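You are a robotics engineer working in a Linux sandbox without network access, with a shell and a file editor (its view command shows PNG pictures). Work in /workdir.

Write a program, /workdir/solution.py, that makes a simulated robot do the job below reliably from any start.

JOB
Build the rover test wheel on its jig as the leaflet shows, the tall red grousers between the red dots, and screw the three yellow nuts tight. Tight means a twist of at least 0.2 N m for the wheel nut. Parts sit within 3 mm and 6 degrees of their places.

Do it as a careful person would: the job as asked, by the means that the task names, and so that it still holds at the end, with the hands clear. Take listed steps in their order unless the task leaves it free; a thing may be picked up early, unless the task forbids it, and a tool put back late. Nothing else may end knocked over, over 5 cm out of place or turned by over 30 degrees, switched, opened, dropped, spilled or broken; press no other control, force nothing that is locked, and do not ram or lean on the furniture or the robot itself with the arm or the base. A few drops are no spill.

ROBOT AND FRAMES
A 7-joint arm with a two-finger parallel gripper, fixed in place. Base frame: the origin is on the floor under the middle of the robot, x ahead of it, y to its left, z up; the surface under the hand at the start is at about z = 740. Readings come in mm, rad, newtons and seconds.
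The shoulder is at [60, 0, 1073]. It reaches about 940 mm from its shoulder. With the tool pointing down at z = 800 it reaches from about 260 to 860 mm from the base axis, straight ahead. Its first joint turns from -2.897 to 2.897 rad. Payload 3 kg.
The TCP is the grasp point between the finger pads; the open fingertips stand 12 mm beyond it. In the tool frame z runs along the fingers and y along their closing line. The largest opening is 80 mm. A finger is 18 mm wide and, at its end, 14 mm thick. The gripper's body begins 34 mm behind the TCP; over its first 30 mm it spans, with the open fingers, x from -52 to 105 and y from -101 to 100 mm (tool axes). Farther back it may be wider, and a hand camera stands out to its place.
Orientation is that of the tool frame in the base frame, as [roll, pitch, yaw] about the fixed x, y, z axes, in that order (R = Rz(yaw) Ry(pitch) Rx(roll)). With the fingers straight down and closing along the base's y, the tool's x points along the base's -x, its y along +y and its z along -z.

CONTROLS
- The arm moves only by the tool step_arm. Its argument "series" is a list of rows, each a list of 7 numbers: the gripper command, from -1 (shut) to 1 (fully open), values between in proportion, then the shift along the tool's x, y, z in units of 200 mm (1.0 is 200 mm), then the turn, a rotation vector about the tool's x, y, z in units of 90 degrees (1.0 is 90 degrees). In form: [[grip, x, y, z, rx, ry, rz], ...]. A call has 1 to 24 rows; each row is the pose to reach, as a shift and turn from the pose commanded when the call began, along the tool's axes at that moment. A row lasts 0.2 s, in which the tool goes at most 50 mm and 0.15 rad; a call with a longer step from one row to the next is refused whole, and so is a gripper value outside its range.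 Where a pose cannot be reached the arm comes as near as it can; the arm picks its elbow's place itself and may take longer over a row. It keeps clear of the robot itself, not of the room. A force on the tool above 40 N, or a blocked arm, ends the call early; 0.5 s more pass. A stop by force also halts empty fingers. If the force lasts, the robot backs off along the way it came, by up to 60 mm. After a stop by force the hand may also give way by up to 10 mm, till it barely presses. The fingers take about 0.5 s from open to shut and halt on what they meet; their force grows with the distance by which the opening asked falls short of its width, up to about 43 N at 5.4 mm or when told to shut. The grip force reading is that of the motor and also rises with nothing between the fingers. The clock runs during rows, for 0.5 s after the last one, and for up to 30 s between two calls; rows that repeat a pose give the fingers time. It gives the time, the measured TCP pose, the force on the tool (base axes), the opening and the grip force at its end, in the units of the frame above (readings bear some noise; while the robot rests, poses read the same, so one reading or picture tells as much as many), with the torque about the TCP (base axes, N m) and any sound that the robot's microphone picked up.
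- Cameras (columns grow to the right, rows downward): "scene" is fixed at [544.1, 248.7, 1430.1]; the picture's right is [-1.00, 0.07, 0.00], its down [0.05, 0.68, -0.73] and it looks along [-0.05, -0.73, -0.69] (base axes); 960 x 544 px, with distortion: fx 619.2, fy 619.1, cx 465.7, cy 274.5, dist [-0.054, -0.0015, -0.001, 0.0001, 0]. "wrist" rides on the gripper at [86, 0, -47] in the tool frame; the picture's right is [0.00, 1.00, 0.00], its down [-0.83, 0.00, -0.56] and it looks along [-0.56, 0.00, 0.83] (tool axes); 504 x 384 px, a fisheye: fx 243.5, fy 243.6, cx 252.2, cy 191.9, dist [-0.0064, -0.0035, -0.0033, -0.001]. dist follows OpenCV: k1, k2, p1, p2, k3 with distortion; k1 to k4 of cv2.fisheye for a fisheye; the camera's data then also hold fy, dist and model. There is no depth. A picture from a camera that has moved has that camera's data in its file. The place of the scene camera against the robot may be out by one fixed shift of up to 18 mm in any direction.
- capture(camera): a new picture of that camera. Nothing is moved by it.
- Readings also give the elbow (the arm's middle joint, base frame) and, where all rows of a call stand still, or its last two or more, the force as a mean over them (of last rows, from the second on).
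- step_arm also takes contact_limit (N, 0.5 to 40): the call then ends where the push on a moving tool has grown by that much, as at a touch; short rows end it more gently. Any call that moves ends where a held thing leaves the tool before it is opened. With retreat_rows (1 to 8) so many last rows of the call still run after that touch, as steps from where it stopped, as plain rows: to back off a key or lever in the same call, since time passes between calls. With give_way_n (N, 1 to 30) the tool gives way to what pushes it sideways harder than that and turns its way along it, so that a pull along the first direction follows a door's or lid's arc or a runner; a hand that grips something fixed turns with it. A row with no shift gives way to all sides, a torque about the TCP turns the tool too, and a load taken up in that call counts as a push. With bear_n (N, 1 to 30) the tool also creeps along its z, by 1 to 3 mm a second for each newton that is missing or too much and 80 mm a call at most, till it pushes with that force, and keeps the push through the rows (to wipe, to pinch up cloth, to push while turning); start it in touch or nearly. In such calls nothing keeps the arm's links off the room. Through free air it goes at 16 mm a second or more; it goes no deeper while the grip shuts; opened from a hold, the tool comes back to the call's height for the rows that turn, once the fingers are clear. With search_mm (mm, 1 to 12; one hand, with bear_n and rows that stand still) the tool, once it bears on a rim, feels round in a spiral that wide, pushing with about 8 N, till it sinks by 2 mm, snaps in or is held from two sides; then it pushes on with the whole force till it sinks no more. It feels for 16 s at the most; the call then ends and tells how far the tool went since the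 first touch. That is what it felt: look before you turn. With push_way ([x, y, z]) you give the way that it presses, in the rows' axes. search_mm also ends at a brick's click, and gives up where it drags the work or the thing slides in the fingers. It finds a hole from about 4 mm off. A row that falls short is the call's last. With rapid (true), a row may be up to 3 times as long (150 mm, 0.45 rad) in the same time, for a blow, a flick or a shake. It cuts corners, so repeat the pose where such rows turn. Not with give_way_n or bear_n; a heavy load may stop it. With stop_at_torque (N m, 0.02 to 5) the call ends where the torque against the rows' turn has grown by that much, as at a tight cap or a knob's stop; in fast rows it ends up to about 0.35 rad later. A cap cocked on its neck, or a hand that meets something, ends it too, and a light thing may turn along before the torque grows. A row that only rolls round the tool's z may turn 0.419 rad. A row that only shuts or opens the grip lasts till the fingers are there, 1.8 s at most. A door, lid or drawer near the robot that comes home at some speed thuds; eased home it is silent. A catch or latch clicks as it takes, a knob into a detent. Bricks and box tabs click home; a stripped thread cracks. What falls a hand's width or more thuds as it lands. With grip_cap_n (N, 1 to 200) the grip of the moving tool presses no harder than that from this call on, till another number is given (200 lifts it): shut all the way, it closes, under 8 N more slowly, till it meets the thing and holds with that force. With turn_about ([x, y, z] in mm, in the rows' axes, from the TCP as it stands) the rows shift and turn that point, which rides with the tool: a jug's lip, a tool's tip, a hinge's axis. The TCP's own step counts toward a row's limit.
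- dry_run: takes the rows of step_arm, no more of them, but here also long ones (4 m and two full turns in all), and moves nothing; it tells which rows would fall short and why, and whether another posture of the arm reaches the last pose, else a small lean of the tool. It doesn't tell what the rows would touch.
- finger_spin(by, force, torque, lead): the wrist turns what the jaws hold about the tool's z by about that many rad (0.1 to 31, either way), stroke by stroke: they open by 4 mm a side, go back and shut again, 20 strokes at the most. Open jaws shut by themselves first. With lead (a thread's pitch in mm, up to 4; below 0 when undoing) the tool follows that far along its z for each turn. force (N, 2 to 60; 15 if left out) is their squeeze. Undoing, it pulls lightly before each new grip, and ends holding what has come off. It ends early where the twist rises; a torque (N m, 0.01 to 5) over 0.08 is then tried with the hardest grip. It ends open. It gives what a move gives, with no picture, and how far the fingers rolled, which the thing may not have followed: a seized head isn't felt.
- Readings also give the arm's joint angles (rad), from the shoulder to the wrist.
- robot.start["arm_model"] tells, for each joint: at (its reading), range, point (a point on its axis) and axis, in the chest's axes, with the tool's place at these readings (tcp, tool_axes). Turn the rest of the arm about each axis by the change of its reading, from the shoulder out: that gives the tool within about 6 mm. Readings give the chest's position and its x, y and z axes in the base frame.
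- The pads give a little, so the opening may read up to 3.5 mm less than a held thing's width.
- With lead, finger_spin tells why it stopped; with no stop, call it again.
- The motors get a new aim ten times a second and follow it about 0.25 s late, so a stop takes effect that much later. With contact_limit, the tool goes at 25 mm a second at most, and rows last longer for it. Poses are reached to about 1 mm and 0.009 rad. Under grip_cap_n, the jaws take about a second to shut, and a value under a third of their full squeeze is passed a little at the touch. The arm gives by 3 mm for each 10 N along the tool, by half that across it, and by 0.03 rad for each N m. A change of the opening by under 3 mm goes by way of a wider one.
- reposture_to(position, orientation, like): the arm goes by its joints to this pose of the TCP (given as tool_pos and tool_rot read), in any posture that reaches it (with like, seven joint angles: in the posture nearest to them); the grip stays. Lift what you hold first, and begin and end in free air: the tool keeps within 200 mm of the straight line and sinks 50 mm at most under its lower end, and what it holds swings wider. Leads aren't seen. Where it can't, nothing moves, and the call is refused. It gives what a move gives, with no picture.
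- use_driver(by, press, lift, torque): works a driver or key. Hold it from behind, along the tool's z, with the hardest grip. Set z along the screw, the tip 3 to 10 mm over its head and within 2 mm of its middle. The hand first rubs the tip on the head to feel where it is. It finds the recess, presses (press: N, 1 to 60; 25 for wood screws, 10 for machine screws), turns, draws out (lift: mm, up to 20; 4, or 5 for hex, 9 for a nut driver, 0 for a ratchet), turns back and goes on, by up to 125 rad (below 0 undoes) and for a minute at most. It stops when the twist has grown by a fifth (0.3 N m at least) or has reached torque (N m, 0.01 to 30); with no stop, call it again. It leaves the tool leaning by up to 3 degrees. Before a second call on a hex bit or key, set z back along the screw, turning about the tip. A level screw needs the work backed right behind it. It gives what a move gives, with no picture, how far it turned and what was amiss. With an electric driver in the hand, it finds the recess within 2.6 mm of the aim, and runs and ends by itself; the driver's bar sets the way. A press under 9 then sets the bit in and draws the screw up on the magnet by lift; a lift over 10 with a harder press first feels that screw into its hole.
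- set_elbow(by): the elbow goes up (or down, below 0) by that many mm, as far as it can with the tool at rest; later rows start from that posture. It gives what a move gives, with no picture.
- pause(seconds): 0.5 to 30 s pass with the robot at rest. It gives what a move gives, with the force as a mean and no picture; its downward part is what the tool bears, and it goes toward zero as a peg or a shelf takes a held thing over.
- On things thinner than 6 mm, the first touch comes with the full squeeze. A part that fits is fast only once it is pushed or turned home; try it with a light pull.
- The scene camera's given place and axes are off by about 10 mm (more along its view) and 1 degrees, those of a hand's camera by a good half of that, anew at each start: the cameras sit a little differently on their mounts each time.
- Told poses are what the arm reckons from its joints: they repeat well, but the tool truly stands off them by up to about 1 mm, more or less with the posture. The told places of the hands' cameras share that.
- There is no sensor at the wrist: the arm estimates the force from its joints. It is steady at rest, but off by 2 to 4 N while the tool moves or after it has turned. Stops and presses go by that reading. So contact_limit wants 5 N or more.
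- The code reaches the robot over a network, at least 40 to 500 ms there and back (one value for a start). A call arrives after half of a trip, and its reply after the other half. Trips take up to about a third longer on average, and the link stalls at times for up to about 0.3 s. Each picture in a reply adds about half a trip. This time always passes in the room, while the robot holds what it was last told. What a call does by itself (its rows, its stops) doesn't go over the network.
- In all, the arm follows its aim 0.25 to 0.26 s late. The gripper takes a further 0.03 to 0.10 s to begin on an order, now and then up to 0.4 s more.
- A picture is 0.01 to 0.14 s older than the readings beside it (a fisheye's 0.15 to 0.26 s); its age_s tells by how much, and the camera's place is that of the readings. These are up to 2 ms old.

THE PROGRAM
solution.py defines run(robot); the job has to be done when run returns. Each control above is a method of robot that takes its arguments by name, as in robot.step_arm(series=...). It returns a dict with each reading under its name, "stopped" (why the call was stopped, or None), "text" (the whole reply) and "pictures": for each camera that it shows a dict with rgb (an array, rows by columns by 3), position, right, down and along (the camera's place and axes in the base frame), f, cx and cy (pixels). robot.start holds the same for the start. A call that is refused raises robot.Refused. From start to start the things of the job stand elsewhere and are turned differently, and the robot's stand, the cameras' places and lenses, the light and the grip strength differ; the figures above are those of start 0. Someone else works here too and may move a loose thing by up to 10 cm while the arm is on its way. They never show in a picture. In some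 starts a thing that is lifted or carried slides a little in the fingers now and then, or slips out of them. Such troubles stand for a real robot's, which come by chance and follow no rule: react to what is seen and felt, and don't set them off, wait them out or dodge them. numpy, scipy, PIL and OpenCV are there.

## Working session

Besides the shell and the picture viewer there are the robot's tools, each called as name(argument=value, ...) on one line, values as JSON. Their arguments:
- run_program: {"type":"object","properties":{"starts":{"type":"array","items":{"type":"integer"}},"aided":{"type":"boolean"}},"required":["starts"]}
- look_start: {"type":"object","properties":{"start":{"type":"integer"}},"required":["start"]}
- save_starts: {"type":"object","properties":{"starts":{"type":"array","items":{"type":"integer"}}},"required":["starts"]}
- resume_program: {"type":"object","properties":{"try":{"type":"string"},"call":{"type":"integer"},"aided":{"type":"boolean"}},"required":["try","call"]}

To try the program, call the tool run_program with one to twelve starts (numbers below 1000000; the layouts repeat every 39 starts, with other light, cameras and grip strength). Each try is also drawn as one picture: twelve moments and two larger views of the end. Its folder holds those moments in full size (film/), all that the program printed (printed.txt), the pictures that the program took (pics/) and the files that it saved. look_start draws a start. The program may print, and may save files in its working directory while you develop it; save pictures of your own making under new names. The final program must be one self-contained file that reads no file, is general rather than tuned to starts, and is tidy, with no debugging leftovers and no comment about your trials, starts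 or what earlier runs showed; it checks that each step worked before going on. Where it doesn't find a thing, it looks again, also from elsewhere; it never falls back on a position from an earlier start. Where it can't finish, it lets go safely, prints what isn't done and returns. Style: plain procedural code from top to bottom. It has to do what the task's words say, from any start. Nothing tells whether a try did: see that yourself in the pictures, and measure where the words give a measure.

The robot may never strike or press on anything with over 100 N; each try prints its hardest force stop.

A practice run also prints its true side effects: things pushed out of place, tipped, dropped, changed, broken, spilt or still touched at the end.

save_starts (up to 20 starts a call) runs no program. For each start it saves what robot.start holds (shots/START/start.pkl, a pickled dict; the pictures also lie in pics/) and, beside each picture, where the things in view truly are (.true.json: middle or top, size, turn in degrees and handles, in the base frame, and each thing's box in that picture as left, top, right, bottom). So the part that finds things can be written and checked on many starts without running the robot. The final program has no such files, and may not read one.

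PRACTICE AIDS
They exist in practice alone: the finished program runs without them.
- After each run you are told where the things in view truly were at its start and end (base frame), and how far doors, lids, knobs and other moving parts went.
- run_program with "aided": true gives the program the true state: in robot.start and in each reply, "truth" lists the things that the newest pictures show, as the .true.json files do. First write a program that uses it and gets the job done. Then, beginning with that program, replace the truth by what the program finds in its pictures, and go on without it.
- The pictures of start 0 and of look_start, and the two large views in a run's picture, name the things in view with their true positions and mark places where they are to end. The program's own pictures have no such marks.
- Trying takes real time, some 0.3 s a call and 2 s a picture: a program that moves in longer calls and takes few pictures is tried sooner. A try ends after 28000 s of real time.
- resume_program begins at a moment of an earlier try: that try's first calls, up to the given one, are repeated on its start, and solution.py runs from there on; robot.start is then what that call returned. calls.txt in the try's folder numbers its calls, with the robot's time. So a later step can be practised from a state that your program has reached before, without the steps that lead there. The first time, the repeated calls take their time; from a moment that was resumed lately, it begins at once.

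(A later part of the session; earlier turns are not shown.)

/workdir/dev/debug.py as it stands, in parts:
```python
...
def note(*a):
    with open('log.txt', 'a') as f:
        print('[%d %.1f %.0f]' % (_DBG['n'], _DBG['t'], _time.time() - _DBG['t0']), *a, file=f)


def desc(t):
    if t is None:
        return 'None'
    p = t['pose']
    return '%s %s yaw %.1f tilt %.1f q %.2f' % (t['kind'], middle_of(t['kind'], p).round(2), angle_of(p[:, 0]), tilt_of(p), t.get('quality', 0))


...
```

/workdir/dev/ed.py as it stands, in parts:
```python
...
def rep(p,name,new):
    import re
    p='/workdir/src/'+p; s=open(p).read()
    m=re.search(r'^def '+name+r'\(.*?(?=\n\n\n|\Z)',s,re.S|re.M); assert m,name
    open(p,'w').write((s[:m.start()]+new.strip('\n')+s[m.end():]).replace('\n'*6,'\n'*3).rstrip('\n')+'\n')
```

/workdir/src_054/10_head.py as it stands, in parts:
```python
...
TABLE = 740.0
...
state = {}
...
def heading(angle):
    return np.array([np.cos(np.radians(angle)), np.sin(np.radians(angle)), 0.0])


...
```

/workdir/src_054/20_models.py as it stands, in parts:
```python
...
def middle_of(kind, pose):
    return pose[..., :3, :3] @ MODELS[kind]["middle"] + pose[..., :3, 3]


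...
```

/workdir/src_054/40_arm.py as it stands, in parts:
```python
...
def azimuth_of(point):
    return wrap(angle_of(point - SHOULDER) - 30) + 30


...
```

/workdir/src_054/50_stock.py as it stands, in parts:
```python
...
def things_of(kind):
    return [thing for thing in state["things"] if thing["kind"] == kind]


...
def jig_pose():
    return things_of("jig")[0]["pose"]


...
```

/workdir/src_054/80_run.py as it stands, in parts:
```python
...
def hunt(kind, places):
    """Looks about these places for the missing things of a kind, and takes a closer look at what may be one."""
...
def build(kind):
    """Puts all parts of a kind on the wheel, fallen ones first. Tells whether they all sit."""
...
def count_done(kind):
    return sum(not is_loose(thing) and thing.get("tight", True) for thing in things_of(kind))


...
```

```bash
cd /workdir && cat src/80_run.py src/75_nuts.py src/40_arm.py
```

```text
# ---------------------------------------------------------------- the job

def look_at(point, *stands):
    """Views of a point; each stand is the turn, distance and lean of one view."""
    views = []
    for stand in stands:
        pose = view_pose(point, *stand)
        state["grip"] = 80.0
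        if state["things"]:
            travel(shifted(pose, z=max(0, rise_of(pose, 80, height_maps(state["things"]), (12, 12)) + 10)))
        else:
            move(pose, rest=1)
        views.append(look())
    return views


def look_round(point, distance):
    """Three views of a point, from where the wheel doesn't hide it."""
    toward = angle_of(jig_pose()[:3, 3] - point) - azimuth_of(point)
    turns = sorted((toward - 85, toward, toward + 85), key=lambda turn: wrap(turn - WRIST_MIDDLE))
    if tool_numbers(state["aim"])[7] > wrap(turns[1] - WRIST_MIDDLE):
        turns.reverse()
    return look_at(point, *[(turn, distance) for turn in turns])


def find_jig():
    """Finds the jig, first where the scene camera suggests it and then round that camera's aim,
    and calibrates the hand camera on it. Returns the views, or none if there is no jig."""
    scene = make_view(state["robot"].start["pictures"]["scene"], 80)
    guesses = [spot_jig(scene, aim_point(scene), 500)["pose"][:3, 3]]
    guesses += [SHOULDER + 570 * heading(azimuth_of(aim_point(scene)) + angle) for angle in (0, 30, -30)]
    for guess, radius in zip(guesses, (120, 200, 200, 200)):
        if not unfold(view_pose(np.r_[guess[:2], TABLE], 0, 340)):
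            continue
        views = [look()]
        sight = spot_jig(views[0], guess, radius)
        note("sight", desc(sight))  #D
        if sight["quality"] > FOUND:
            centre = np.r_[sight["pose"][:2, 3], TABLE + 30]
            views += look_at(centre, (-85, 220), (0, 200, 20), (90, 220), (175, 250))
            jig = calibrate(views, centre)
            note(desc(jig))  #D
            if jig["quality"] > SURE:
                state["things"] = [dict(kind="jig", pose=jig["pose"], seat=None)]
                return views
            state["mount"] = np.zeros(6)
    return []


def find_parts(views):
    """Finds the things round the jig, and the ground that they stand on, where parts may be put down."""
    centre = jig_pose()[:3, 3]
    search("leaflet", views, centre, 400)
    views = views + look_at(sweep("board", np.eye(4), views, centre, 400, 1)[0][:3, 3], (90, 240), (20, 260))
    for kind in ("leaflet", "rim", "keeper", "flange", "board"):
        search(kind, views, centre, 400)
    search_clips(views)
    search("nut", views, centre, 400)
    for kind in COUNT:
        hunt(kind, all_places())
    feet = np.vstack([apply(thing["pose"], MODELS[thing["kind"]]["hull"]) for thing in state["things"]])
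    state["ground"] = cv2.convexHull(feet[feet[:, 2] < TABLE + 10, :2].astype(np.float32))


def all_places():
    """Middles of patches that cover the top of the wheel and the table round the jig;
    first comes the place where something was lost, if any, and then the patches nearest to it."""
    jig = jig_pose()[:3, 3]
    near = ((200, 120), (200, 240), (200, 180), (200, 60), (200, 300), (110, 0))
    far = ((400, 135), (400, 100), (400, 225), (400, 260))
    near, far = ([jig + radius * heading(azimuth_of(jig) + angle) for radius, angle in ring] for ring in (near, far))
    near.append(jig + [0, 0, 103])
    if state["lost"] is None:
        return near + far
    lost = np.r_[state["lost"][:2], TABLE]
    return sorted([lost] + near, key=lambda place: norm(place - lost)) + far


def hunt(kind, places):
    """Looks about these places for the missing things of a kind, and takes a closer look at what may be one."""
    likely = seats_for(kind) + [clip["pose"] for clip in things_of("clip") if kind in LENGTH]
    size = MODELS[kind]["size"]
    for place in places:
        if not missing(kind):
            return
        leads = scour(kind, look_round(place, 240), place, 150 if place[2] < TABLE + 60 else 70, likely)
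        note("leads", [desc(lead) for lead in leads[:3]])  #D
        spots, fits = [], []
        for lead in leads:
            spot = middle_of(kind, lead["pose"])
            if missing(kind) and len(spots) < 3 and is_new(lead, FAINT) and all(norm(spot - s) > size for s in spots):
                spots.append(spot)
                fits += scour(kind, look_round(spot, 110 + 1.5 * size), spot, 20, likely + [lead["pose"]])[:1]
                note("close", desc(fits[-1]), "pitch %.0f" % np.degrees(np.arcsin(-fits[-1]["pose"][2, 0])))  #D
                add_best(kind, [found for found in fits if found["quality"] > SURE])
        add_best(kind, fits)


def height_over(seat, thing, views):
    """Fits a part on the wheel, and tells how far it stands over its seat."""
    kind, half = thing["kind"], DEPTH[thing["kind"]] / 2
    home = fit(kind, seat, views, spread(0.7, 0.7, 0.7, 0.3, 0.3, 1.5), all_but(thing), effort=0)
    high = fit(kind, shifted(seat, z=half), views, spread(0.7, 0.7, half, 2, 2, 2), all_but(thing))
    found = high if high["quality"] > 1.1 * home["quality"] else home
    height = (middle_of(kind, found["pose"]) - middle_of(kind, seat))[2]
    note("seated?", kind, "home %.2f" % home["quality"], deg(home["step"])[:3], "high %.2f" % high["quality"], deg(step_between(seat, high["pose"])), "-> %.1f mm" % height)  #D
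    thing["pose"] = found["pose"]
    note("strict", "%.2f" % scrutinised(found)["quality"])  #D
    return height if scrutinised(found)["quality"] > FOUND else np.inf


def check_seat(thing, views):
    """Looks, if need be from more sides, whether a part has reached its seat, or a nut its thread."""
    kind, thing["seat"] = thing["kind"], None
    seat, limit = seat_near(kind, thing["pose"]), 2 + THREAD * (kind == "nut")
    height = height_over(seat, thing, views)
    if height > limit:
        height = height_over(seat, thing, look_round(seat[:3, 3], 190))
    if height < limit:
        thing.update(seat=seat, height=max(height, 0.0), pose=seat if kind in LENGTH else thing["pose"])


def fasten(nut):
    """Screws a nut that is on its stud down and tight, and looks whether it is down."""
    for _ in range(3):
        took_torque = screw_down(nut["seat"], nut["height"])
        lift_hand()
        check_seat(nut, [look()])
        nut["tight"] = took_torque and not is_loose(nut) and nut["height"] < 2
        if nut["tight"] or is_loose(nut):
            return


def advance(thing):
    """One go at putting a loose part on the wheel, or, where no grip serves for that, at standing
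    or laying it on a better place. Tells whether there was a way to try."""
    kind, origin = thing["kind"], thing["pose"]
    if tilt_of(origin) > 60 and -2.5 < gap_under(kind, origin) < 0:
        thing["pose"] = shifted(origin, z=-gap_under(kind, origin))
    if misfit(kind, origin, seat_near(kind, origin))[0] < THREAD + 2:
        check_seat(thing, look_round(origin[:3, 3], 170))
        if not is_loose(thing):
            return True
    maps = height_maps(all_but(thing))
    choices = [seats_for(kind)] + places_for(thing, MODELS[kind]["rests"][:4], maps)
    for rank, goals in enumerate(choices):
        grip = plan_pick(thing, goals, maps)
        if grip:
            break
    else:
        return False
    if rank > 1:
        state["cramped"].append(middle_of(kind, origin))
    if not pick_up(thing, *grip):
        lift_hand()
    elif rank == 0 and insert():
        let_go()
        lift_hand()
        check_seat(thing, [look()])
    else:
        set_down(choices[max(rank, 1):] + [[origin]])
        lift_hand()
    return True


def build(kind):
    """Puts all parts of a kind on the wheel, fallen ones first. Tells whether they all sit."""
    for _ in range(COUNT[kind] + 25):
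        if state["lost"] is not None or not any(map(is_loose, things_of(kind))):
            hunt(kind, all_places())
            state["lost"] = None
        loose = sorted(filter(is_loose, things_of(kind)),
                       key=lambda thing: norm((thing["pose"] - jig_pose())[:3, 3]) + 500 * abs(thing["pose"][2, 2]))
        note("=====", [desc(thing) for thing in loose[:1]])  #D
        straighten_arm()
        ways = (advance, snatch, drag) if state["misses"] < 3 else (snatch, drag, advance)
        goes = sorted(itertools.product(ways, loose), key=lambda go: abs(go[1]["pose"][2, 2]) > 0.7)
        if not any(way(thing) for way, thing in goes):
            break
        for thing in loose:
            if kind == "nut" and not is_loose(thing):
                fasten(thing)
    return count_done(kind) == COUNT[kind]


def count_done(kind):
    return sum(not is_loose(thing) and thing.get("tight", True) for thing in things_of(kind))


def run(robot):
    mounted = told_camera(robot.start["pictures"]["wrist"]) @ inv(CAMERA)
    state.update(robot=robot, grip=80.0, mount=np.zeros(6), camera_shift=mounted[:3, 3] - robot.start["tool_pos"],
                 things=[], held=None, lost=None, cramped=[], misses=0)
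    record(robot.start)
    views = find_jig()
    if not views:
        print("Not done: the jig was not found, so nothing is built.")
        return
    find_parts(views)
    for kind in COUNT:
        if not build(kind):
            break
    for nut in things_of("nut"):
        if not is_loose(nut):
            fasten(nut)
    state["grip"] = 80.0
    travel(view_pose(jig_pose()[:3, 3] + [0, 0, 70], WRIST_MIDDLE, 240, 20))
    for kind in COUNT:
        if count_done(kind) < COUNT[kind]:
            print(f"Not done: {NAMES[kind]}, only {count_done(kind)} of {COUNT[kind]} fitted.")
    if all(count_done(kind) == COUNT[kind] for kind in COUNT):
        print("The wheel is built and its three nuts are tight.")
# ---------------------------------------------------------------- screwing

def over_nut(seat, height, twist):
    """Tool pose in line with a stud, to grip a nut that stands at that height over its seat."""
    return frame(*seat[:3, 3], yaw=azimuth_of(seat[:3, 3]) + WRIST_MIDDLE + twist) @ frame(z=height + 28) @ DOWN


def takes_torque(torque, turns):
    """Turns the nut with the hardest grip, lets go and takes the wrist back from the end of its range.
    Tells whether the twist rose to the torque."""
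    reply = record(state["robot"].finger_spin(by=2 * np.pi * turns, force=60, torque=torque, lead=PITCH))
    set_grip(38)
    if state["joints"][6] > 0:
        roll(-180)
    return "rose to the torque" in (reply["stopped"] or "")


def screw_down(seat, height):
    """Runs a nut down from that height with the wrist, in a grip too light to strain the thread,
    and then tightens it. Tells whether it took the torque."""
    state["grip"] = 38.0
    if not travel(over_nut(seat, height + 20, 135)) or not ease_to(over_nut(seat, height, 135), 12):
        return False
    for _ in range(round(height / PITCH * 360 / 270)):
        set_grip(22)
        is_running = state["opening"] > 23 and roll(270, PITCH)
        set_grip(34)
        if not is_running or not roll(-270):
            return False
    return takes_torque(TORQUE, 1.3) or takes_torque(TIGHT, 0.5)
# ---------------------------------------------------------------- the arm

DOWN = frame(pitch=180)
WRIST_MIDDLE = 48           # the hand's yaw against the arm with the last joint in the middle of its range
ROUND_THE_MAST = [(140, 540, 1100, 30), (185, 500, 1150, 90), (185, 130, 1330, 90), (60, 130, 1330, 60)]


def azimuth_of(point):
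    return wrap(angle_of(point - SHOULDER) - 30) + 30


def wrist_of(tool):
    head = tool[:3, 3] - 207 * tool[:3, 2]
    return head + 88 * unit(np.cross(np.cross(tool[:3, 2], SHOULDER - head), tool[:3, 2]))


def stretch_of(tool):
    """Distance from the shoulder to the wrist; the straight arm spans 719 mm."""
    return norm(wrist_of(tool) - SHOULDER)


def drawn_in(tool, stretch):
    """The pose, moved toward the robot as far as it takes to keep within that stretch."""
    while stretch_of(tool) > stretch:
        tool = shifted(tool, *-3 * heading(azimuth_of(tool[:3, 3])))
    return tool


def tool_numbers(tool):
    """Position, lean from straight down as a rotation vector, the yaw at which the
    wrist is in the middle of its range, and the twist from there."""
    lean = unit(np.cross([0, 0, -1], tool[:3, 2])) * np.arccos(np.clip(-tool[2, 2], -1, 1))
    yaw = angle_of(Rotation.from_rotvec(-lean).apply(-tool[:3, 0]))
    middle = azimuth_of(tool[:3, 3] - 207 * tool[:3, 2]) + WRIST_MIDDLE
    return np.r_[tool[:3, 3], lean, middle, wrap(yaw - middle)]


def tool_from(numbers):
    return step_pose(numbers[:6]) @ frame(yaw=numbers[6] + numbers[7]) @ DOWN


def path_through(waypoints, stride=45.0, turn=0.14):
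    """Poses at most stride mm and turn rad apart that turn the wrist the way it can go."""
    poses = []
    for start, end in zip(waypoints, waypoints[1:]):
        a, b = tool_numbers(start), tool_numbers(end)
        angle = norm(b[3:6] - a[3:6]) + np.radians(abs((b - a)[6:].sum()))
        count = int(max(norm(b[:3] - a[:3]) / stride, angle / turn)) + 1
        poses += [tool_from(a + (b - a) * (k + 1) / count) for k in range(count)]
    return poses


def record(reply, aim=None):
    """Keeps the readings, and the pose that the arm is told to hold, from which the next rows count."""
    roll, pitch, yaw = np.degrees(reply["tool_rot"])
    tool = frame(*reply["tool_pos"], yaw, pitch, roll)
    if aim is not None and "on the row's line" in (reply["stopped"] or ""):
        aim[:3, 3] = tool[:3, 3]
    elif reply["stopped"]:
        aim = None
    state["aim"] = aim if aim is not None and is_near(tool, aim, 4, 1) else tool.copy()
    state.update(tool=tool, opening=reply["opening"], joints=reply["joint angles"])
    note_reply(reply)  #D
    return reply


def steps_to(start, poses):
    """Steps from the start to each pose of a path; their rotation vectors run on beyond half a turn."""
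    steps = [np.zeros(6)]
    for pose in poses:
        step = step_between(start, pose)
        other = step - 2 * np.pi * np.r_[0, 0, 0, unit(step[3:])]
        steps.append(min(step, other, key=lambda way: norm((way - steps[-1])[3:])))
    return steps[1:]


def rows_of(steps):
    """One row for each step (a shift and a rotation vector from the present pose)."""
    return [[float(v) for v in (state["grip"] / 40 - 1, *step[:3] / 200, *step[3:] / (np.pi / 2))] for step in steps]


def send(steps, **options):
    return record(state["robot"].step_arm(series=rows_of(steps), **options), state["aim"] @ step_pose(steps[-1]))


def can_reach(*waypoints):
    """Asks the robot whether its joints allow the way through these poses."""
    steps = steps_to(state["aim"], path_through([state["aim"], *waypoints], 100, 0.7))
    try:
        return "fall short" not in state["robot"].dry_run(series=rows_of(steps))["text"]
    except state["robot"].Refused:
        return False


def move(*waypoints, stride=45.0, turn=0.14, rest=0, **options):
    """Goes through the waypoints and stays for rest rows. Tells whether nothing stopped it."""
    poses = path_through([state["aim"], *waypoints], stride, turn)
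    poses += poses[-1:] * rest
    start = state["aim"]
    for first in range(0, len(poses), 22):
        batch = poses[first:first + 22]
        reply = send(steps_to(start, batch), **options)
        start = batch[-1]
        if reply["stopped"] or not is_near(state["tool"], start, 8, 3):
            return False
    return True


def ease_to(tool, limit, stride=5.0):
    """A slow move that makes up for the arm's lag and ends at a touch. Tells whether it got there."""
    state["aim"][:3, 3] = state["tool"][:3, 3]
    return move(tool, stride=stride, rest=1, contact_limit=limit)


def relieve():
    """Comes just clear of what the hand presses on: fingers that bear on the table jam as they open or shut."""
    give = max(0, state["tool"][2, 3] - state["aim"][2, 3])
    move(shifted(state["aim"], z=give + 0.3), rest=1)


def roll(angle, lead=0.0):
    """Turns the hand about its own axis. Tells whether nothing stopped it."""
    turns = np.radians(np.linspace(0, angle, int(abs(angle) / 23) + 2)[1:])
    return not send([np.r_[0, 0, lead * turn / (2 * np.pi), 0, 0, turn] for turn in turns])["stopped"]


def reposture(tool):
    """Goes to the pose by the joints, with the elbow in the arm's upright plane."""
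    like = [np.radians(azimuth_of(tool[:3, 3])), 0.4, 0, 1.8, 0, 1, -np.radians(tool_numbers(tool)[7] + WRIST_MIDDLE)]
    try:
        record(state["robot"].reposture_to(position=tool[:3, 3].tolist(), like=[float(v) for v in like],
                                           orientation=Rotation.from_matrix(tool[:3, :3]).as_euler("xyz").tolist()))
    except state["robot"].Refused:
        note("reposture refused")  #D
        return False
    return True


def unfold(tool):
    """First move of the arm; tells whether it got there. If the forearm is hooked behind the mast on the robot's
    own stand, the wrist is taken off the end of its range and the hand led back round the mast."""
    if not reposture(tool) and azimuth_of(state["tool"][:3, 3]) > 100:
        roll(-30)
        move(*[frame(*(SHOULDER + radius * heading(azimuth))[:2], height, yaw) @ DOWN
               for azimuth, radius, height, yaw in ROUND_THE_MAST])
        reposture(tool)
    return move(tool, rest=1)


def set_grip(opening):
    state["grip"] = min(opening, 80.0)
    send(np.zeros((1, 6)))


def look(camera="wrist"):
    """A picture, once the arm has come to rest."""
    send(np.zeros((1, 6)))
    reply = state["robot"].capture(camera=camera)
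    note_view(reply)  #D
    return make_view(reply["pictures"][camera], state["opening"])


def view_pose(point, turn, distance, lean=0.0):
    """Tool pose from which the hand camera has the point well in view; at turn 0 it looks away from the robot."""
    slant = np.radians(22)
    spot = CAMERA[:3, 3] + distance * np.array([-np.sin(slant), 0, np.cos(slant)])
    return drawn_in(frame(*point, yaw=azimuth_of(point) + turn, pitch=lean) @ DOWN @ frame(*-spot), 700)
```

```bash
cd /workdir && cat src/10_head.py src/20_models.py; cat dev/build.py dev/ed.py dev/x_drop4.py
```

```text
"""Builds the rover test wheel on its jig.

Order of the leaflet: hub flange, slotted rim, three tall grousers, six low
grousers, keeper disc, three nuts.  Every thing is found by fitting a model of
its edges to the pictures of the hand camera, which is calibrated first.
Lengths are mm, angles degrees unless they are joint angles or rotation
vectors, and a pose is a 4 x 4 matrix in the base frame.
"""
import itertools

import cv2
import numpy as np
from numpy.linalg import inv, norm
from scipy.ndimage import gaussian_filter1d
from scipy.optimize import least_squares
from scipy.spatial.transform import Rotation

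TABLE = 740.0
SHOULDER = np.array([60.0, 0.0, 1073.0])
STUD_RADIUS = 32.0          # of the circle that the three studs stand on
STUD_TOP = 105.0            # heights over the foot of the jig
FLANGE_SEAT = 30.0
RIM_SEAT = 38.0
KEEPER_SEAT = 88.0
NUT_SEAT = 92.0
THREAD = 6.0                # a nut that rests on the thread stands this high over its seat
PITCH = 1.0
TORQUE = 0.35               # N m, to which the nuts are turned where the grip allows
TIGHT = 0.22                # N m, which they have to take; the job asks for 0.2
SLOT_BACK = 48.5            # from the rim's axis to the back of a grouser
SLOT_FLOOR = 5.0
LENGTH = {"tall": 37.5, "low": 25.5}
COUNT = {"flange": 1, "rim": 1, "tall": 3, "low": 6, "keeper": 1, "nut": 3}     # in the leaflet's order
NAMES = {"flange": "hub flange", "rim": "slotted rim", "tall": "tall grouser",
         "low": "low grouser", "keeper": "keeper disc", "nut": "wheel nut"}

state = {}


# ---------------------------------------------------------------- poses

def frame(x=0.0, y=0.0, z=0.0, yaw=0.0, pitch=0.0, roll=0.0):
    pose = np.eye(4)
    pose[:3, :3] = Rotation.from_euler("xyz", [roll, pitch, yaw], degrees=True).as_matrix()
    pose[:3, 3] = x, y, z
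    return pose


def step_pose(step):
    """Pose (or poses) of a shift and a rotation vector."""
    step = np.asarray(step, float)
    pose = np.tile(np.eye(4), step.shape[:-1] + (1, 1))
    pose[..., :3, :3] = Rotation.from_rotvec(step[..., 3:]).as_matrix()
    pose[..., :3, 3] = step[..., :3]
    return pose


def step_between(a, b):
    """Shift and rotation vector from pose a to pose b, in the axes of a."""
    change = inv(a) @ b
    return np.r_[change[:3, 3], Rotation.from_matrix(change[:3, :3]).as_rotvec()]


def is_near(a, b, distance, angle):
    step = step_between(a, b)
    return norm(step[:3]) < distance and np.degrees(norm(step[3:])) < angle


def apply(pose, points):
    return points @ np.swapaxes(pose[..., :3, :3], -1, -2) + pose[..., None, :3, 3]


def shifted(pose, x=0.0, y=0.0, z=0.0):
    pose = pose.copy()
    pose[:3, 3] += x, y, z
    return pose


def unit(vectors):
    return vectors / (norm(vectors, axis=-1, keepdims=True) + 1e-9)


def heading(angle):
    return np.array([np.cos(np.radians(angle)), np.sin(np.radians(angle)), 0.0])


def angle_of(vector):
    return np.degrees(np.arctan2(vector[1], vector[0]))


def wrap(angle, period=360.0):
    return (angle + period / 2) % period - period / 2


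def tilt_of(pose):
    return np.degrees(np.arccos(np.clip(pose[2, 2], -1, 1)))


def spread(x, y, z, about_x, about_y, about_z):
    return np.r_[x, y, z, np.radians([about_x, about_y, about_z])]


# ---------------------------------------------------------------- models
# A solid is ("box", x0, x1, y0, y1, z0, z1) or ("tube", x, y, inner, outer, z0, z1).
# An edge sample is a row of point, tangent, the normals of its two faces and,
# for the outline of a cylinder, the signed radius.

def line_edge(a, b, normal, other_normal, gap):
    a, b = np.array(a, float), np.array(b, float)
    count = max(1, int(norm(b - a) / gap))
    return [np.r_[a + (b - a) * (k + 0.5) / count, unit(b - a), normal, other_normal, 0]
            for k in range(count)]


def circle_edge(x, y, z, radius, up, outward, gap):
    count = max(8, int(2 * np.pi * radius / gap))
    return [np.r_[[x, y, z] + radius * heading(a), heading(a + 90), 0, 0, up, outward * heading(a), 0]
            for a in np.arange(count) * 360 / count]


def solid_edges(solid, gap):
    rows = []
    if solid[0] == "tube":
        _, x, y, inner, outer, low, high = solid
        rows += circle_edge(x, y, high, outer, 1, 1, gap) + circle_edge(x, y, low, outer, -1, 1, gap)
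        if inner:
            rows += circle_edge(x, y, high, inner, 1, 0, gap) + circle_edge(x, y, low, inner, -1, 0, gap)
        for z in np.arange(low + gap, high - gap / 2, gap):
            rows += [np.r_[x, y, z, 0, 0, 1, np.zeros(6), side * outer] for side in (-1, 1)]
        return rows
    limits, axes = np.reshape(solid[1:], (3, 2)).astype(float), np.eye(3)
    for along, i, j in itertools.product(range(3), (0, 1), (0, 1)):
        u, v = (along + 1) % 3, (along + 2) % 3
        corner = axes[u] * limits[u, i] + axes[v] * limits[v, j]
        a, b = (corner + axes[along] * end for end in limits[along])
        rows += line_edge(a, b, axes[u] * (2 * i - 1), axes[v] * (2 * j - 1), gap)
    return rows


def distance_to(solids, points):
    """Distance of points from the solids, negative inside."""
    nearest = np.full(points.shape[:-1], np.inf)
    x, y, z = points[..., 0], points[..., 1], points[..., 2]
    for shape, a, b, c, d, low, high in solids:
        gaps = [np.maximum(low - z, z - high)]
        if shape == "box":
            gaps += [np.maximum(a - x, x - b), np.maximum(c - y, y - d)]
        else:
            radius = np.hypot(x - a, y - b)
            gaps.append(np.maximum(c - radius, radius - d) if c else radius - d)
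        outside = np.sqrt(sum(np.maximum(gap, 0) ** 2 for gap in gaps))
        nearest = np.minimum(nearest, outside + np.minimum(np.maximum.reduce(gaps), 0))
    return nearest


def skin_of(solids, gap):
    """Points at most gap apart all over the solids' surfaces."""
    points = []
    for shape, a, b, c, d, low, high in solids:
        spans = [(a, b), (c, d), (low, high)] if shape == "box" else [(c, d), (0, 2 * np.pi * d), (low, high)]
        u, v, z = np.meshgrid(*[np.linspace(first, last, int((last - first) / gap) + 2) for first, last in spans])
        if shape == "tube":
            u, v = a + u * np.cos(v / d), b + u * np.sin(v / d)
        outside = np.ones(z.shape, bool)
        outside[1:-1, 1:-1, 1:-1] = False
        points.append(np.column_stack([u[outside], v[outside], z[outside]]))
    return np.vstack(points)


def make_model(solids, gap, colour, turn, marks=(), rests=(np.eye(4),)):
    """turn is the smallest turn about z that maps the thing onto itself (0: any);
    rests are the ways in which it can lie or lean, the upright one first."""
    edges = np.array([row for solid in solids for row in solid_edges(solid, gap)])
    for normal, other in ((6, 9), (9, 6)):
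        beyond = edges[:, :3] + 0.2 * edges[:, normal:normal + 3] - 0.2 * edges[:, other:other + 3]
        above = beyond + 0.4 * edges[:, other:other + 3]
        flush = (distance_to(solids, beyond) < 0) & (distance_to(solids, above) > 0)
        edges = edges[~flush]
    hull = edges[edges[:, 12] == 0, :3]
    low, high = hull.min(0), hull.max(0)
    random = np.random.default_rng(0)
    body = random.uniform(low, high, (4000, 3))
    edges = random.permutation(np.vstack([edges, *marks]))
    return dict(solids=solids, edges=edges, marks=marks, hull=hull, skin=skin_of(solids, 1.8),
                body=body[distance_to(solids, body) < -0.4][:50], middle=(low + high) / 2,
                size=norm(high - low) / 2, colour=colour, turn=turn,
                rests=[shifted(rest, z=-(hull @ rest[2, :3]).min()) for rest in rests])


def hole_marks(z):
    return [circle_edge(*(STUD_RADIUS * heading(a))[:2], z, 3.35, 1, 0, 1.2) for a in (0, 120, 240)]


def rim_marks():
    up = [0, 0, 1]
    outline = [(60, 1.8), (53.7, 1.8), (53.7, 5.35), (48.1, 5.35)]
    outline += [(r, -side) for r, side in reversed(outline)]
    marks = hole_marks(4.7)
    for a in range(0, 360, 40):
        corners = apply(frame(yaw=a), np.array([(r, side, 50.0) for r, side in outline]))
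        marks += [line_edge(p, q, up, up, 2.5) for p, q in zip(corners, corners[1:])]
    for a, side in itertools.product((0, 120, 240), (-12.5, 12.5)):
        marks.append(circle_edge(*(52 * heading(a + side))[:2], 50.1, 3.1, 1, 0, 1.5))
    return marks


def leaflet_marks():
    front = [-1, 0, 0]
    return ([line_edge((0, y, 8), (0, y, 269), front, front, 14) for y in (-67, 67)]
            + [line_edge((0, -200, z), (0, 200, z), front, front, 14) for z in (94.5, 182.5, 269)])


def grouser_model(kind, colour):
    length = LENGTH[kind]
    droop = np.degrees(np.arctan2(3.3, length - 4.7))
    rests = [np.eye(4)] + [frame(pitch=pitch, roll=90) for pitch in (droop, -90, -12, -35, -60, 35, 60, 90)]
    return make_model([("box", 0, 4.7, -4.8, 4.8, 0, 45), ("box", 4.7, length, -1.5, 1.5, 0, 45)],
                      1.5, colour, 360, rests=rests)


def tipped(*angles):
    return [frame(pitch=angle) for angle in angles]


MODELS = {
    "jig": make_model(
        [("box", -65, 65, -65, 65, 0, 6), ("tube", 0, 0, 0, 41.3, 6, 29.3)]
        + [("tube", *(STUD_RADIUS * heading(a))[:2], 0, 2.9, 29.3, STUD_TOP) for a in (0, 120, 240)]
        + [("tube", x, y, 0, 4, 6, 9) for x in (-55, 55) for y in (-55, 55)], 4, None, 360),
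    "board": make_model([("box", -140, 140, -80, 80, 0, 6)], 7, "grey", 180),
    "clip": make_model([("box", 6.5, 22, -5.5, 5.5, 0, 10)], 4, None, 360),
    "leaflet": make_model([("box", 0, 3, -210, 210, 0, 300)], 14, None, 360, leaflet_marks(),
                          [frame(z=3.5, pitch=30)]),
    "flange": make_model([("tube", 0, 0, 0, 41, 0, 8), ("tube", 0, 0, 0, 13.8, 8, 22.5)],
                         4, "blue", 120, hole_marks(8), tipped(0, 15, 35, 58, 80, 120, 155, 180)),
    "rim": make_model([("tube", 0, 0, 43.3, 60.1, 0, 50), ("tube", 0, 0, 14.4, 43.3, 0, 4.7)],
                      5, None, 120, rim_marks(), tipped(0, 10, 25)),
    "keeper": make_model([("tube", 0, 0, 0, 57.9, 0, 4.2), ("tube", 0, 0, 0, 12.4, 4.2, 16.5)],
                         4, "green", 120, hole_marks(4.2), tipped(0, 15, 35)),
    "tall": grouser_model("tall", "red"),
    "low": grouser_model("low", "black"),
    "nut": make_model([("tube", 0, 0, 3.1, 6.7, 0, 13.8), ("tube", 0, 0, 3.1, 12.2, 13.8, 25.6)],
                      2, "yellow", 0, rests=tipped(0, 68, 90, 180)),
}
CLIPS = [frame(x, y, 6) for x in (-46, 21, 88) for y in (-52, 0, 52)]
CAMERA = frame(85.7, 0, -46.6, pitch=-34.23) @ frame(yaw=90)


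def hand_solids(opening):
    """The hand in the tool frame: six boxes of the fingers, then body, wrist, plug and camera."""
    half = opening / 2
    solids = []
    for inner, outer, width, back, front in ((0, 14, 9, -6, 12), (6, 19, 10, -14, -6), (8, 25, 10.5, -34, -14)):
        solids += [("box", -width, width, half + inner, half + outer, back, front),
                   ("box", -width, width, -half - outer, -half - inner, back, front)]
    return solids + [("box", -22, 22, -102, 102, -105, -34), ("tube", 0, 0, 0, 55, -280, -105),
                     ("box", -52, 33, -32, 32, -105, -44),
                     ("box", 70, 100, -16, 16, -80, -53), ("box", 70, 112, -16, 16, -90, -63)]


def middle_of(kind, pose):
    return pose[..., :3, :3] @ MODELS[kind]["middle"] + pose[..., :3, 3]


def twins(kind, pose):
    """All the poses in which the thing looks and fits the same."""
    if kind in LENGTH:
        return [pose, pose @ frame(z=45, roll=180)]
    return [pose @ frame(yaw=a) for a in range(0, 360, MODELS[kind]["turn"] or 15)]


def misfit(kind, pose, wanted):
    """Distance and angle between two poses of a thing."""
    distance = norm(middle_of(kind, pose) - middle_of(kind, wanted))
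    if kind == "nut":
        return distance, tilt_of(inv(wanted) @ pose)
    return distance, min(np.degrees(norm(step_between(wanted, twin)[3:])) for twin in twins(kind, pose))
import glob,sys,re
final='final' in sys.argv
extra=[a for a in sys.argv[1:] if a.endswith('.py')]
text=''.join(open(f).read().rstrip('\n')+'\n\n\n' for f in sorted(glob.glob('/workdir/src/*.py')))
if final:
    text=''.join(l for l in text.splitlines(True) if not l.rstrip().endswith('#D')).rstrip('\n')+'\n'
else:
    text+=open('/workdir/dev/debug.py').read()
    for e in extra: text+='\n\n'+open(e).read()
compile(text,'s','exec')
open('/workdir/solution.py','w').write(text)
print(len(text.splitlines()),'lines')
def sub(p,a,b):
    p='/workdir/src/'+p if '/' not in p else p
    s=open(p).read(); assert s.count(a)==1,(p,a,s.count(a)); open(p,'w').write(s.replace(a,b))

def rep(p,name,new):
    import re
    p='/workdir/src/'+p; s=open(p).read()
    m=re.search(r'^def '+name+r'\(.*?(?=\n\n\n|\Z)',s,re.S|re.M); assert m,name
    open(p,'w').write((s[:m.start()]+new.strip('\n')+s[m.end():]).replace('\n'*6,'\n'*3).rstrip('\n')+'\n')
_move = move
_budget = dict(tall=2, low=3, nut=1)
_skip = dict(tall=0, low=0)
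def move(*w, **o):
    h = state['held']
    if h and o.get('stride') == 35 and len(w) > 6 and _budget.get(h['kind'], 0) > 0 and tilt_of(h['pose']) < 5:
        rng = np.random.default_rng(int(abs(h['pose'][0, 3] * 1000)))
        if count_done(h['kind']) >= _skip.setdefault(h['kind'], rng.integers(COUNT[h['kind']])):
            _budget[h['kind']] -= 1
            poses = path_through([state['aim'], *w], 35, 0.148)
            k = rng.integers(4, len(poses) - 3)
            start = state['aim']
            first = max(0, k - 18)
            while first > 0:
                n = min(first, 20)
                send(steps_to(start, poses[:n])); start = poses[n - 1]; poses = poses[n:]; first -= n; k -= n
            rows = rows_of(steps_to(start, poses[:k + 3]))
            for r in rows[k:]:
                r[0] = (state['width'] + 24) / 40 - 1
            record(state['robot'].step_arm(series=rows))
            note('PRACTICE DROP', h['kind'], k, len(poses))
            set_grip(0)
            return False
    return _move(*w, **o)
```

```bash
cd /workdir && cat dev/mkres.py dev/debug.py dev/L.sh dev/B.sh; cat dev/x_res.py | head -30 | cut -c1-200; ls runs | tail -8; ls runs/*054*52011* | head -30
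```

```text
# mkres.py run n body -> dev/x_res.py
import sys,pickle,base64,zlib
run,n=sys.argv[1],int(sys.argv[2])
with open(f'/workdir/runs/{run}/views.pkl','rb') as f:
    while True:
        d=pickle.load(f)
        if d['n']>=n: break
d.pop('truth'); print('dump',d.pop('n'))
open('/workdir/dev/x_res.py','w').write('import pickle,base64,zlib\ndef run(robot):\n    state.update(pickle.loads(zlib.decompress(base64.b64decode(%r))),robot=robot)\n    record(robot.start)\n'%base64.b64encode(zlib.compress(pickle.dumps(d)))+''.join('    '+l+'\n' for l in sys.stdin.read().splitlines()))


import time as _time
np.set_printoptions(precision=2, suppress=True, linewidth=250)
_DBG = dict(t=0.0, n=0, t0=_time.time())
_SKIP = ('t', 'tool_pos', 'tool_rot', 'contact_force', 'torque', 'opening', 'grasp_force', 'stopped', 'text', 'pictures',
         'truth', 'joint angles', 'elbow', 'chest position', 'chest axes', 'mean force', 'arm_model',
         "joints allow a turn about the tool's z of")


def note(*a):
    with open('log.txt', 'a') as f:
        print('[%d %.1f %.0f]' % (_DBG['n'], _DBG['t'], _time.time() - _DBG['t0']), *a, file=f)


def desc(t):
    if t is None:
        return 'None'
    p = t['pose']
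    return '%s %s yaw %.1f tilt %.1f q %.2f' % (t['kind'], middle_of(t['kind'], p).round(2), angle_of(p[:, 0]), tilt_of(p), t.get('quality', 0))


def deg(step):
    return np.r_[step[:3], np.degrees(step[3:])].round(2)


def note_reply(r):
    if 'arm_model' not in r:
        _DBG['n'] += 1
    _DBG['t'] = r['t']
    assert _time.time() - _DBG['t0'] < 4500, 'practice time cap'
    note('    .', r['tool_pos'], 'F', r['contact_force'], 'op', r['opening'], r['grasp_force'], 'q', np.round(r['joint angles'], 1), (r['stopped'] or '')[:160],
         {k: v for k, v in r.items() if k not in _SKIP and not k.startswith('stopped')} or '')


def note_view(r):
    import pickle
    _DBG['n'] += 1
    with open('views.pkl', 'ab') as f:
        pickle.dump(dict(n=_DBG['n'], truth=r.get('truth'), **{k: x for k, x in state.items() if k != 'robot'}), f)
    seen = _DBG.setdefault('truth', [])
    first = _DBG['n'] < 4
    for t in r.get('truth') or []:
        if not any(o['name'] == t['name'] and norm(np.subtract(o['centre'], t['centre'])) < 1.9 and abs(o['tilt'] - t['tilt']) < 3 for o in seen):
            seen.append(t)
            if not first:
                note('  TRUE', t['name'], t['centre'], 'yaw', t['yaw'], 'tilt', t['tilt'], 'in tool', apply(inv(state['tool']), np.array(t['centre']))[0].round(1))
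#!/bin/bash
# L.sh run from to
awk -v a=$2 -v b=$3 '{n=substr($1,2)+0; if(n>=a&&n<=b)print}' /workdir/runs/$1/log.txt | sed -E 's/^\[([0-9]+) [0-9.]+ [0-9]+\]/\1/; s/ q \[[^]]*\]//; s/  */ /g; s/stopped in row ([0-9]+): the force on the tool changed by as much as was asked[^{]*/TOUCH r\1 /; s/, / /g' | cut -c1-${4:-200}
#!/bin/bash
for d in /workdir/runs/$1_*; do s=$(basename $d); echo "== $s $(tail -1 $d/log.txt | cut -d']' -f1)"; python3 /workdir/dev/S.py $s | grep -vE "^[0-9]+ nut\[[^]]*\] t0 P -?[0-9] \[[^]]*\] (sank )?seat0...\/[4-6].. ok$|^[0-9]+ - ok$|^[0-9]+ [a-z]+\[[^]]*\] t0 P -?[0-9] \[[^]]*\] sank ok$" | cut -c1-${2:-300}; done
import pickle,base64,zlib
def run(robot):
    state.update(pickle.loads(zlib.decompress(base64.b64decode(b'eJy9mHdQE+kbxwMkAY+mNKVZAKmKioIokndloxwixXJ6oqCUQCJpJEHgUKQFUCJFVlDAhqLeodgbQjYmCAeiqAceyk8BAQVpKlgQhN8mzs39Y0RuHN+ZZCbffPeZT7775N3dJxa
    record(robot.start)
    th=dict(kind='flange',pose=frame(-125.25,575.53,762.7,pitch=180),seat=None); state['things'].append(th)
    snatch(th)
    look_round(middle_of('flange',th['pose']),240)
050_start52001
051_start52001
052_start52001
053_start52001
054_start52001
054_start52003
054_start52008
054_start52011
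calls.txt
film
film.png
log.txt
pics
printed.txt
solution.py
views.pkl
```

```bash
cd /workdir && grep -nE "PRACTICE|LOST|=====|DRAG|plan |found" runs/054_start52011/log.txt | tail -14 | cut -c1-200; echo; grep -nE "PRACTICE|LOST|=====|DRAG|plan |found|TRUE" runs/054_start52003/log.txt | tail -60 | cut -c1-200
```

```text
182:[125 276.1 285] plan tall [588.63 -28.32 750.  ] yaw -7.0 tilt 87.9 q 0.00 cost inf None
183:[125 276.1 290] plan tall [588.63 -28.32 750.  ] yaw -7.0 tilt 87.9 q 0.00 cost 6.5 [ 45.  58.   0. -52. 440.]
202:[141 316.1 315] ===== ['tall [557.59 124.35 743.37] yaw 30.0 tilt 90.0 q 0.00']
203:[141 316.1 316] plan tall [557.59 124.35 743.37] yaw 30.0 tilt 90.0 q 0.00 cost inf None
204:[141 316.1 321] plan tall [557.59 124.35 743.37] yaw 30.0 tilt 90.0 q 0.00 cost 17.0 [ 38.  50.  45.  39. 437.]
224:[157 349.8 346] ===== ['tall [642.85 -97.85 767.31] yaw 1.1 tilt 0.0 q 0.00']
227:[159 355.8 350] plan tall [642.85 -97.85 767.31] yaw 1.1 tilt 0.0 q 0.00 cost -0.0 [  3.  16.  -0. -37. 514.]
240:[169 373.4 365] PRACTICE DROP tall 7 15
242:[170 374.4 366] LOST tall [784.32 -20.96 865.9 ] yaw 0.3 tilt 0.2 q 0.00
354:[304 832.3 934] ===== ['tall [ 710.48 -148.94  767.48] yaw 0.5 tilt 0.0 q 0.00']
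355:[304 832.3 938] plan tall [ 710.48 -148.94  767.48] yaw 0.5 tilt 0.0 q 0.00 cost -0.2 [  3.  16.  -0. -35. 589.]
384:[325 875.9 982] ===== ['tall [537.59 144.35 762.5 ] yaw 30.0 tilt 180.0 q 0.00']
385:[325 875.9 982] plan tall [537.59 144.35 762.5 ] yaw 30.0 tilt 180.0 q 0.00 cost -0.1 [  3.  16.   0. -35. 424.]
508:[466 1331.1 1476] ===== []

202:[132 331.4 338]   TRUE keeper disc [255.0, 757.0, 748.0] yaw 173.0 tilt 0 in tool [ 81.8  56.4 168.1]
217:[149 379.5 407] found tall [391.12 680.59 746.79] yaw 41.8 tilt 90.5 q 0.61
218:[149 379.5 407] ===== ['tall [391.12 680.59 746.79] yaw 41.8 tilt 90.5 q 0.00']
219:[149 379.5 407] plan tall [391.12 680.59 748.24] yaw 41.8 tilt 90.5 q 0.00 cost inf None
220:[149 379.5 408] plan tall [391.12 680.59 748.24] yaw 41.8 tilt 90.5 q 0.00 cost inf None
221:[149 379.5 408] plan tall [391.12 680.59 748.24] yaw 41.8 tilt 90.5 q 0.00 cost inf None
222:[149 379.5 408] plan tall [391.12 680.59 748.24] yaw 41.8 tilt 90.5 q 0.00 cost inf None
223:[149 379.5 408] plan tall [391.12 680.59 748.24] yaw 41.8 tilt 90.5 q 0.00 cost inf None
224:[149 379.5 424] plan tall [391.12 680.59 748.24] yaw 41.8 tilt 90.5 q 0.00 cost 5.5 [ 88.  80.   8. -28. 679. -46.  39.]
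225:[149 379.5 424] DRAG2
233:[156 420.3 436] LOST tall [345.15 719.16 748.24] yaw 41.8 tilt 90.5 q 0.00
236:[159 426.2 440]   TRUE tall grouser [379.0, 695.0, 748.0] yaw 36.0 tilt 90 in tool [-33.5 -27.7 169. ]
251:[176 474.8 502] found tall [379.6  694.28 747.04] yaw 35.8 tilt 90.1 q 0.64
252:[176 474.8 502] ===== ['tall [379.6  694.28 747.04] yaw 35.8 tilt 90.1 q 0.00']
253:[176 474.8 502] plan tall [379.6  694.28 747.91] yaw 35.8 tilt 90.1 q 0.00 cost inf None
254:[176 474.8 502] plan tall [379.6  694.28 747.91] yaw 35.8 tilt 90.1 q 0.00 cost inf None
255:[176 474.8 503] plan tall [379.6  694.28 747.91] yaw 35.8 tilt 90.1 q 0.00 cost inf None
256:[176 474.8 503] plan tall [379.6  694.28 747.91] yaw 35.8 tilt 90.1 q 0.00 cost inf None
257:[176 474.8 503] plan tall [379.6  694.28 747.91] yaw 35.8 tilt 90.1 q 0.00 cost inf None
258:[176 474.8 515] plan tall [379.6  694.28 747.91] yaw 35.8 tilt 90.1 q 0.00 cost 8.4 [ 99.  72.  -0. 141. 709.]
259:[176 474.8 515] DRAG
266:[182 510.3 527] LOST tall [378.9  695.08 827.11] yaw 35.8 tilt 90.1 q 0.00
268:[183 511.5 528] LOST tall [378.9  695.08 827.11] yaw 35.8 tilt 90.1 q 0.00
272:[187 515.6 532]   TRUE tall grouser [393.0, 672.0, 750.0] yaw 62.0 tilt 85 in tool [-26.9  15.6 165.6]
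287:[204 563.9 598] found tall [393.76 671.43 748.67] yaw 61.8 tilt 95.0 q 0.58
288:[204 563.9 598] ===== ['tall [393.76 671.43 748.67] yaw 61.8 tilt 95.0 q 0.00']
289:[204 563.9 599] plan tall [393.76 671.43 750.08] yaw 61.8 tilt 95.0 q 0.00 cost inf None
290:[204 563.9 599] plan tall [393.76 671.43 750.08] yaw 61.8 tilt 95.0 q 0.00 cost inf None
291:[204 563.9 599] plan tall [393.76 671.43 750.08] yaw 61.8 tilt 95.0 q 0.00 cost inf None
292:[204 563.9 599] plan tall [393.76 671.43 750.08] yaw 61.8 tilt 95.0 q 0.00 cost inf None
293:[204 563.9 599] plan tall [393.76 671.43 750.08] yaw 61.8 tilt 95.0 q 0.00 cost inf None
294:[204 563.9 618] plan tall [505.69 449.28 766.85] yaw 42.8 tilt 0.1 q 0.00 cost 0.1 [  3.  16.   0. -50. 555.]
306:[214 602.9 638] PRACTICE DROP tall 8 22
308:[215 603.8 639] LOST tall [427.75 500.96 865.08] yaw 96.3 tilt 0.3 q 0.00
313:[220 610.5 645]   TRUE tall grouser [480.0, 467.0, 768.0] yaw 62.0 tilt 0 in tool [-27.8 -58.7 147.4]
326:[235 653.2 715] found tall [480.02 466.23 767.12] yaw 61.6 tilt 0.1 q 0.53
327:[235 653.2 715] ===== ['tall [393.76 671.43 750.08] yaw 61.8 tilt 95.0 q 0.00']
328:[235 653.2 715] plan tall [393.76 671.43 750.08] yaw 61.8 tilt 95.0 q 0.00 cost inf None
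329:[235 653.2 715] plan tall [393.76 671.43 750.08] yaw 61.8 tilt 95.0 q 0.00 cost inf None
330:[235 653.2 716] plan tall [393.76 671.43 750.08] yaw 61.8 tilt 95.0 q 0.00 cost inf None
331:[235 653.2 716] plan tall [393.76 671.43 750.08] yaw 61.8 tilt 95.0 q 0.00 cost inf None
332:[235 653.2 716] plan tall [393.76 671.43 750.08] yaw 61.8 tilt 95.0 q 0.00 cost inf None
333:[235 653.2 737] plan tall [480.02 466.23 767.12] yaw 61.6 tilt 0.1 q 0.00 cost 7.1 [  38.   50.    0. -124.  545.]
346:[247 696.1 762]   TRUE tall grouser [388.0, 537.0, 857.0] yaw -75.0 tilt 1 in tool [-0.1  0.5 29.1]
357:[254 703.8 773]   TRUE tall grouser [388.0, 538.0, 805.0] yaw -75.0 tilt 1 in tool [ -1.5   2.1 101.7]
360:[254 703.8 773] ===== ['tall [393.76 671.43 750.08] yaw 61.8 tilt 95.0 q 0.00']
361:[254 703.8 773] plan tall [393.76 671.43 750.08] yaw 61.8 tilt 95.0 q 0.00 cost inf None
362:[254 703.8 773] plan tall [393.76 671.43 750.08] yaw 61.8 tilt 95.0 q 0.00 cost inf None
363:[254 703.8 773] plan tall [393.76 671.43 750.08] yaw 61.8 tilt 95.0 q 0.00 cost inf None
364:[254 703.8 773] plan tall [393.76 671.43 750.08] yaw 61.8 tilt 95.0 q 0.00 cost inf None
365:[254 703.8 774] plan tall [393.76 671.43 750.08] yaw 61.8 tilt 95.0 q 0.00 cost inf None
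366:[254 703.8 787] plan tall [590.23 456.21 767.43] yaw 42.3 tilt 0.0 q 0.00 cost 0.1 [  3.  16.   0. -46. 621.]
380:[267 735.6 810]   TRUE tall grouser [305.0, 620.0, 868.0] yaw 165.0 tilt 1 in tool [ 4.2 -0.1 16. ]
391:[274 744.5 826]   TRUE tall grouser [305.0, 619.0, 805.0] yaw 166.0 tilt 1 in tool [ 3.3  0.3 65.8]
394:[274 744.5 827] ===== ['tall [393.76 671.43 750.08] yaw 61.8 tilt 95.0 q 0.00']
395:[274 744.5 827] plan tall [393.76 671.43 750.08] yaw 61.8 tilt 95.0 q 0.00 cost inf None
396:[274 744.5 827] plan tall [393.76 671.43 750.08] yaw 61.8 tilt 95.0 q 0.00 cost inf None
397:[274 744.5 827] plan tall [393.76 671.43 750.08] yaw 61.8 tilt 95.0 q 0.00 cost inf None
398:[274 744.5 827] plan tall [393.76 671.43 750.08] yaw 61.8 tilt 95.0 q 0.00 cost inf None
399:[274 744.5 827] plan tall [393.76 671.43 750.08] yaw 61.8 tilt 95.0 q 0.00 cost inf None
```

```bash
cd /workdir && python3 - <<'E'
exec(open('dev/ed.py').read())
rep('80_run.py','all_places','''
def all_places():
    """Middles of patches that cover the top of the wheel, the table round the jig and the tops of the grousers
    in their clips; first comes the place where something was lost, if any, and then the patches nearest to it."""
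    jig = jig_pose()[:3, 3]
    near = ((200, 120), (200, 240), (200, 180), (200, 60), (200, 300), (110, 0))
    far = ((400, 135), (400, 100), (400, 225), (400, 260))
    near, far = ([jig + radius * heading(azimuth_of(jig) + angle) for radius, angle in ring] for ring in (near, far))
    near.append(jig + [0, 0, 103])
    if state["lost"] is not None:
        lost = np.r_[state["lost"][:2], TABLE]
        near = sorted([lost] + near, key=lambda place: norm(place - lost))
    return near + [middle_of("clip", clip["pose"]) + [0, 0, 53] for clip in things_of("clip")[1::3]] + far
''')
E
python3 dev/mkres.py 054_start52011 325 <<'E'
state['things'] = [t for t in state['things']]
note([desc(t) for t in things_of('tall')])
hunt('tall', all_places()[-7:])
state['lost'] = None
build('tall')
note('DONE', count_done('tall'))
E
sed -n 378,392p runs/054_start52011/log.txt | cut -c1-200; python3 dev/build.py dev/x_res.py
```

```text
dump 325
[322 873.6 979]     . [809.2, 63.4, 825.7] F [0.0, 0.4, 0.0] op 16.4 0.1 q [ 0.3  1.  -0.4  1.2  0.4  1.  -0.1]  
[323 875.0 980]     . [807.4, 63.2, 867.7] F [-1.2, -0.2, -1.7] op 16.4 0.0 q [ 0.3  0.9 -0.4  1.2  0.3  1.  -0.1]  
[324 875.9 980]     . [807.5, 63.4, 867.7] F [-1.3, -0.3, -1.4] op 16.4 0.0 q [ 0.3  0.9 -0.4  1.2  0.3  1.  -0.1]  
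[325 875.9 982]   TRUE tall grouser [804.0, 64.0, 805.0] yaw 0.0 tilt 0 in tool [ 2.9  0.5 62.7]
[325 875.9 982] seated? tall home 0.57 [-0.81 -0.71 -0.58] high 0.58 [-0.35 -0.65 -0.63 -0.11  1.16 -0.58] -> -0.6 mm
[325 875.9 982] strict 0.57
[325 875.9 982] ===== ['tall [537.59 144.35 762.5 ] yaw 30.0 tilt 180.0 q 0.00']
[325 875.9 982] plan tall [537.59 144.35 762.5 ] yaw 30.0 tilt 180.0 q 0.00 cost -0.1 [  3.  16.   0. -35. 424.]
[326 879.5 984]     . [542.0, 146.9, 854.8] F [-0.4, 2.7, -1.6] op 16.4 0.1 q [ 0.6  0.3 -0.3  2.4  0.2  0.5 -0.3]  
[327 880.3 985]     . [542.0, 146.9, 854.8] F [-0.6, 2.2, -1.7] op 16.4 0.1 q [ 0.6  0.3 -0.3  2.4  0.2  0.5 -0.3]  
[328 880.3 986] confirm tall [537.92 143.53 762.44] yaw 29.5 tilt 179.9 q 0.77 [0.77 0.8  0.77] [-0.12  0.68  0.06  0.52] [-0.04 -0.03 -0.01  0.06]
[329 883.4 987]     . [541.2, 145.3, 808.2] F [0.6, -1.3, 0.2] op 16.4 0.1 q [ 0.6  0.4 -0.3  2.4  0.3  0.4 -0.4]  
[330 884.2 988]     . [541.2, 145.3, 808.3] F [0.5, -1.2, 0.0] op 16.4 0.1 q [ 0.6  0.4 -0.3  2.4  0.3  0.4 -0.4]  
[331 884.2 989] confirm tall [537.83 143.44 762.25] yaw 29.5 tilt 179.9 q 0.78 [0.78 0.8  0.75] [-0.13  0.    0.2  -0.02] [ 0.25 -0.03 -0.18  0.05]
[332 887.1 990]     . [541.4, 145.8, 779.8] F [0.2, 1.0, -0.4] op 16.4 0.1 q [ 0.6  0.5 -0.2  2.4  0.3  0.3 -0.4]  
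1770 lines
```

resume_program(try="054_start52011", call=325, aided=true)

```text
start 52011: the program ran to its end; ended at 1236 s after 152 calls; force stops 0; side effects: none; picture: runs/055_start52011/film.png
truly, at the start (base frame, mm): hub flange middle [873.0, 97.0, 752.0], turned -59.0 degrees; slotted rim middle [513.0, 144.0, 765.0], turned 142.0 degrees; tall grouser middle [642.0, -97.0, 768.0], turned 1.0 degrees; low grouser middle [636.0, -45.0, 768.0], turned 1.0 degrees; low grouser middle [638.0, -149.0, 768.0], turned 1.0 degrees; tall grouser middle [710.0, -148.0, 768.0], turned 1.0 degrees; low grouser middle [703.0, -44.0, 768.0], turned 1.0 degrees; low grouser middle [704.0, -96.0, 768.0], turned 1.0 degrees; tall grouser middle [776.0, -43.0, 768.0], turned 1.0 degrees; low grouser middle [771.0, -96.0, 768.0], turned 1.0 degrees; low grouser middle [771.0, -148.0, 768.0], turned 1.0 degrees; keeper disc middle [804.0, 330.0, 748.0], turned 3.0 degrees; wheel nut middle [553.0, -27.0, 759.0], turned 163.0 degrees; wheel nut middle [549.0, -106.0, 759.0], turned 156.0 degrees; wheel nut middle [567.0, -153.0, 759.0], turned 91.0 degrees; parts board middle [671.0, -97.0, 748.0], turned -89.0 degrees
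truly, at the end (base frame, mm): hub flange middle [737.0, 65.0, 782.0], turned 30.0 degrees; slotted rim middle [737.0, 64.0, 803.0], turned -90.0 degrees; tall grouser middle [704.0, 123.0, 805.0], turned 120.0 degrees; low grouser middle [636.0, -45.0, 768.0], turned 1.0 degrees; low grouser middle [638.0, -149.0, 768.0], turned 1.0 degrees; tall grouser middle [805.0, 64.0, 805.0], turned 0.0 degrees; low grouser middle [703.0, -44.0, 768.0], turned 1.0 degrees; low grouser middle [704.0, -96.0, 768.0], turned 1.0 degrees; tall grouser middle [704.0, 6.0, 805.0], turned -120.0 degrees; low grouser middle [771.0, -96.0, 768.0], turned 1.0 degrees; low grouser middle [771.0, -147.0, 768.0], turned 1.0 degrees; wheel nut middle [553.0, -27.0, 759.0], turned 163.0 degrees; wheel nut middle [549.0, -106.0, 759.0], turned 156.0 degrees; wheel nut middle [567.0, -153.0, 759.0], turned 91.0 degrees; parts board middle [671.0, -97.0, 748.0], turned -89.0 degrees; sample tin middle [740.0, -305.0, 757.0], turned -94.0 degrees
A tall grouser is no longer where it was seen.
```

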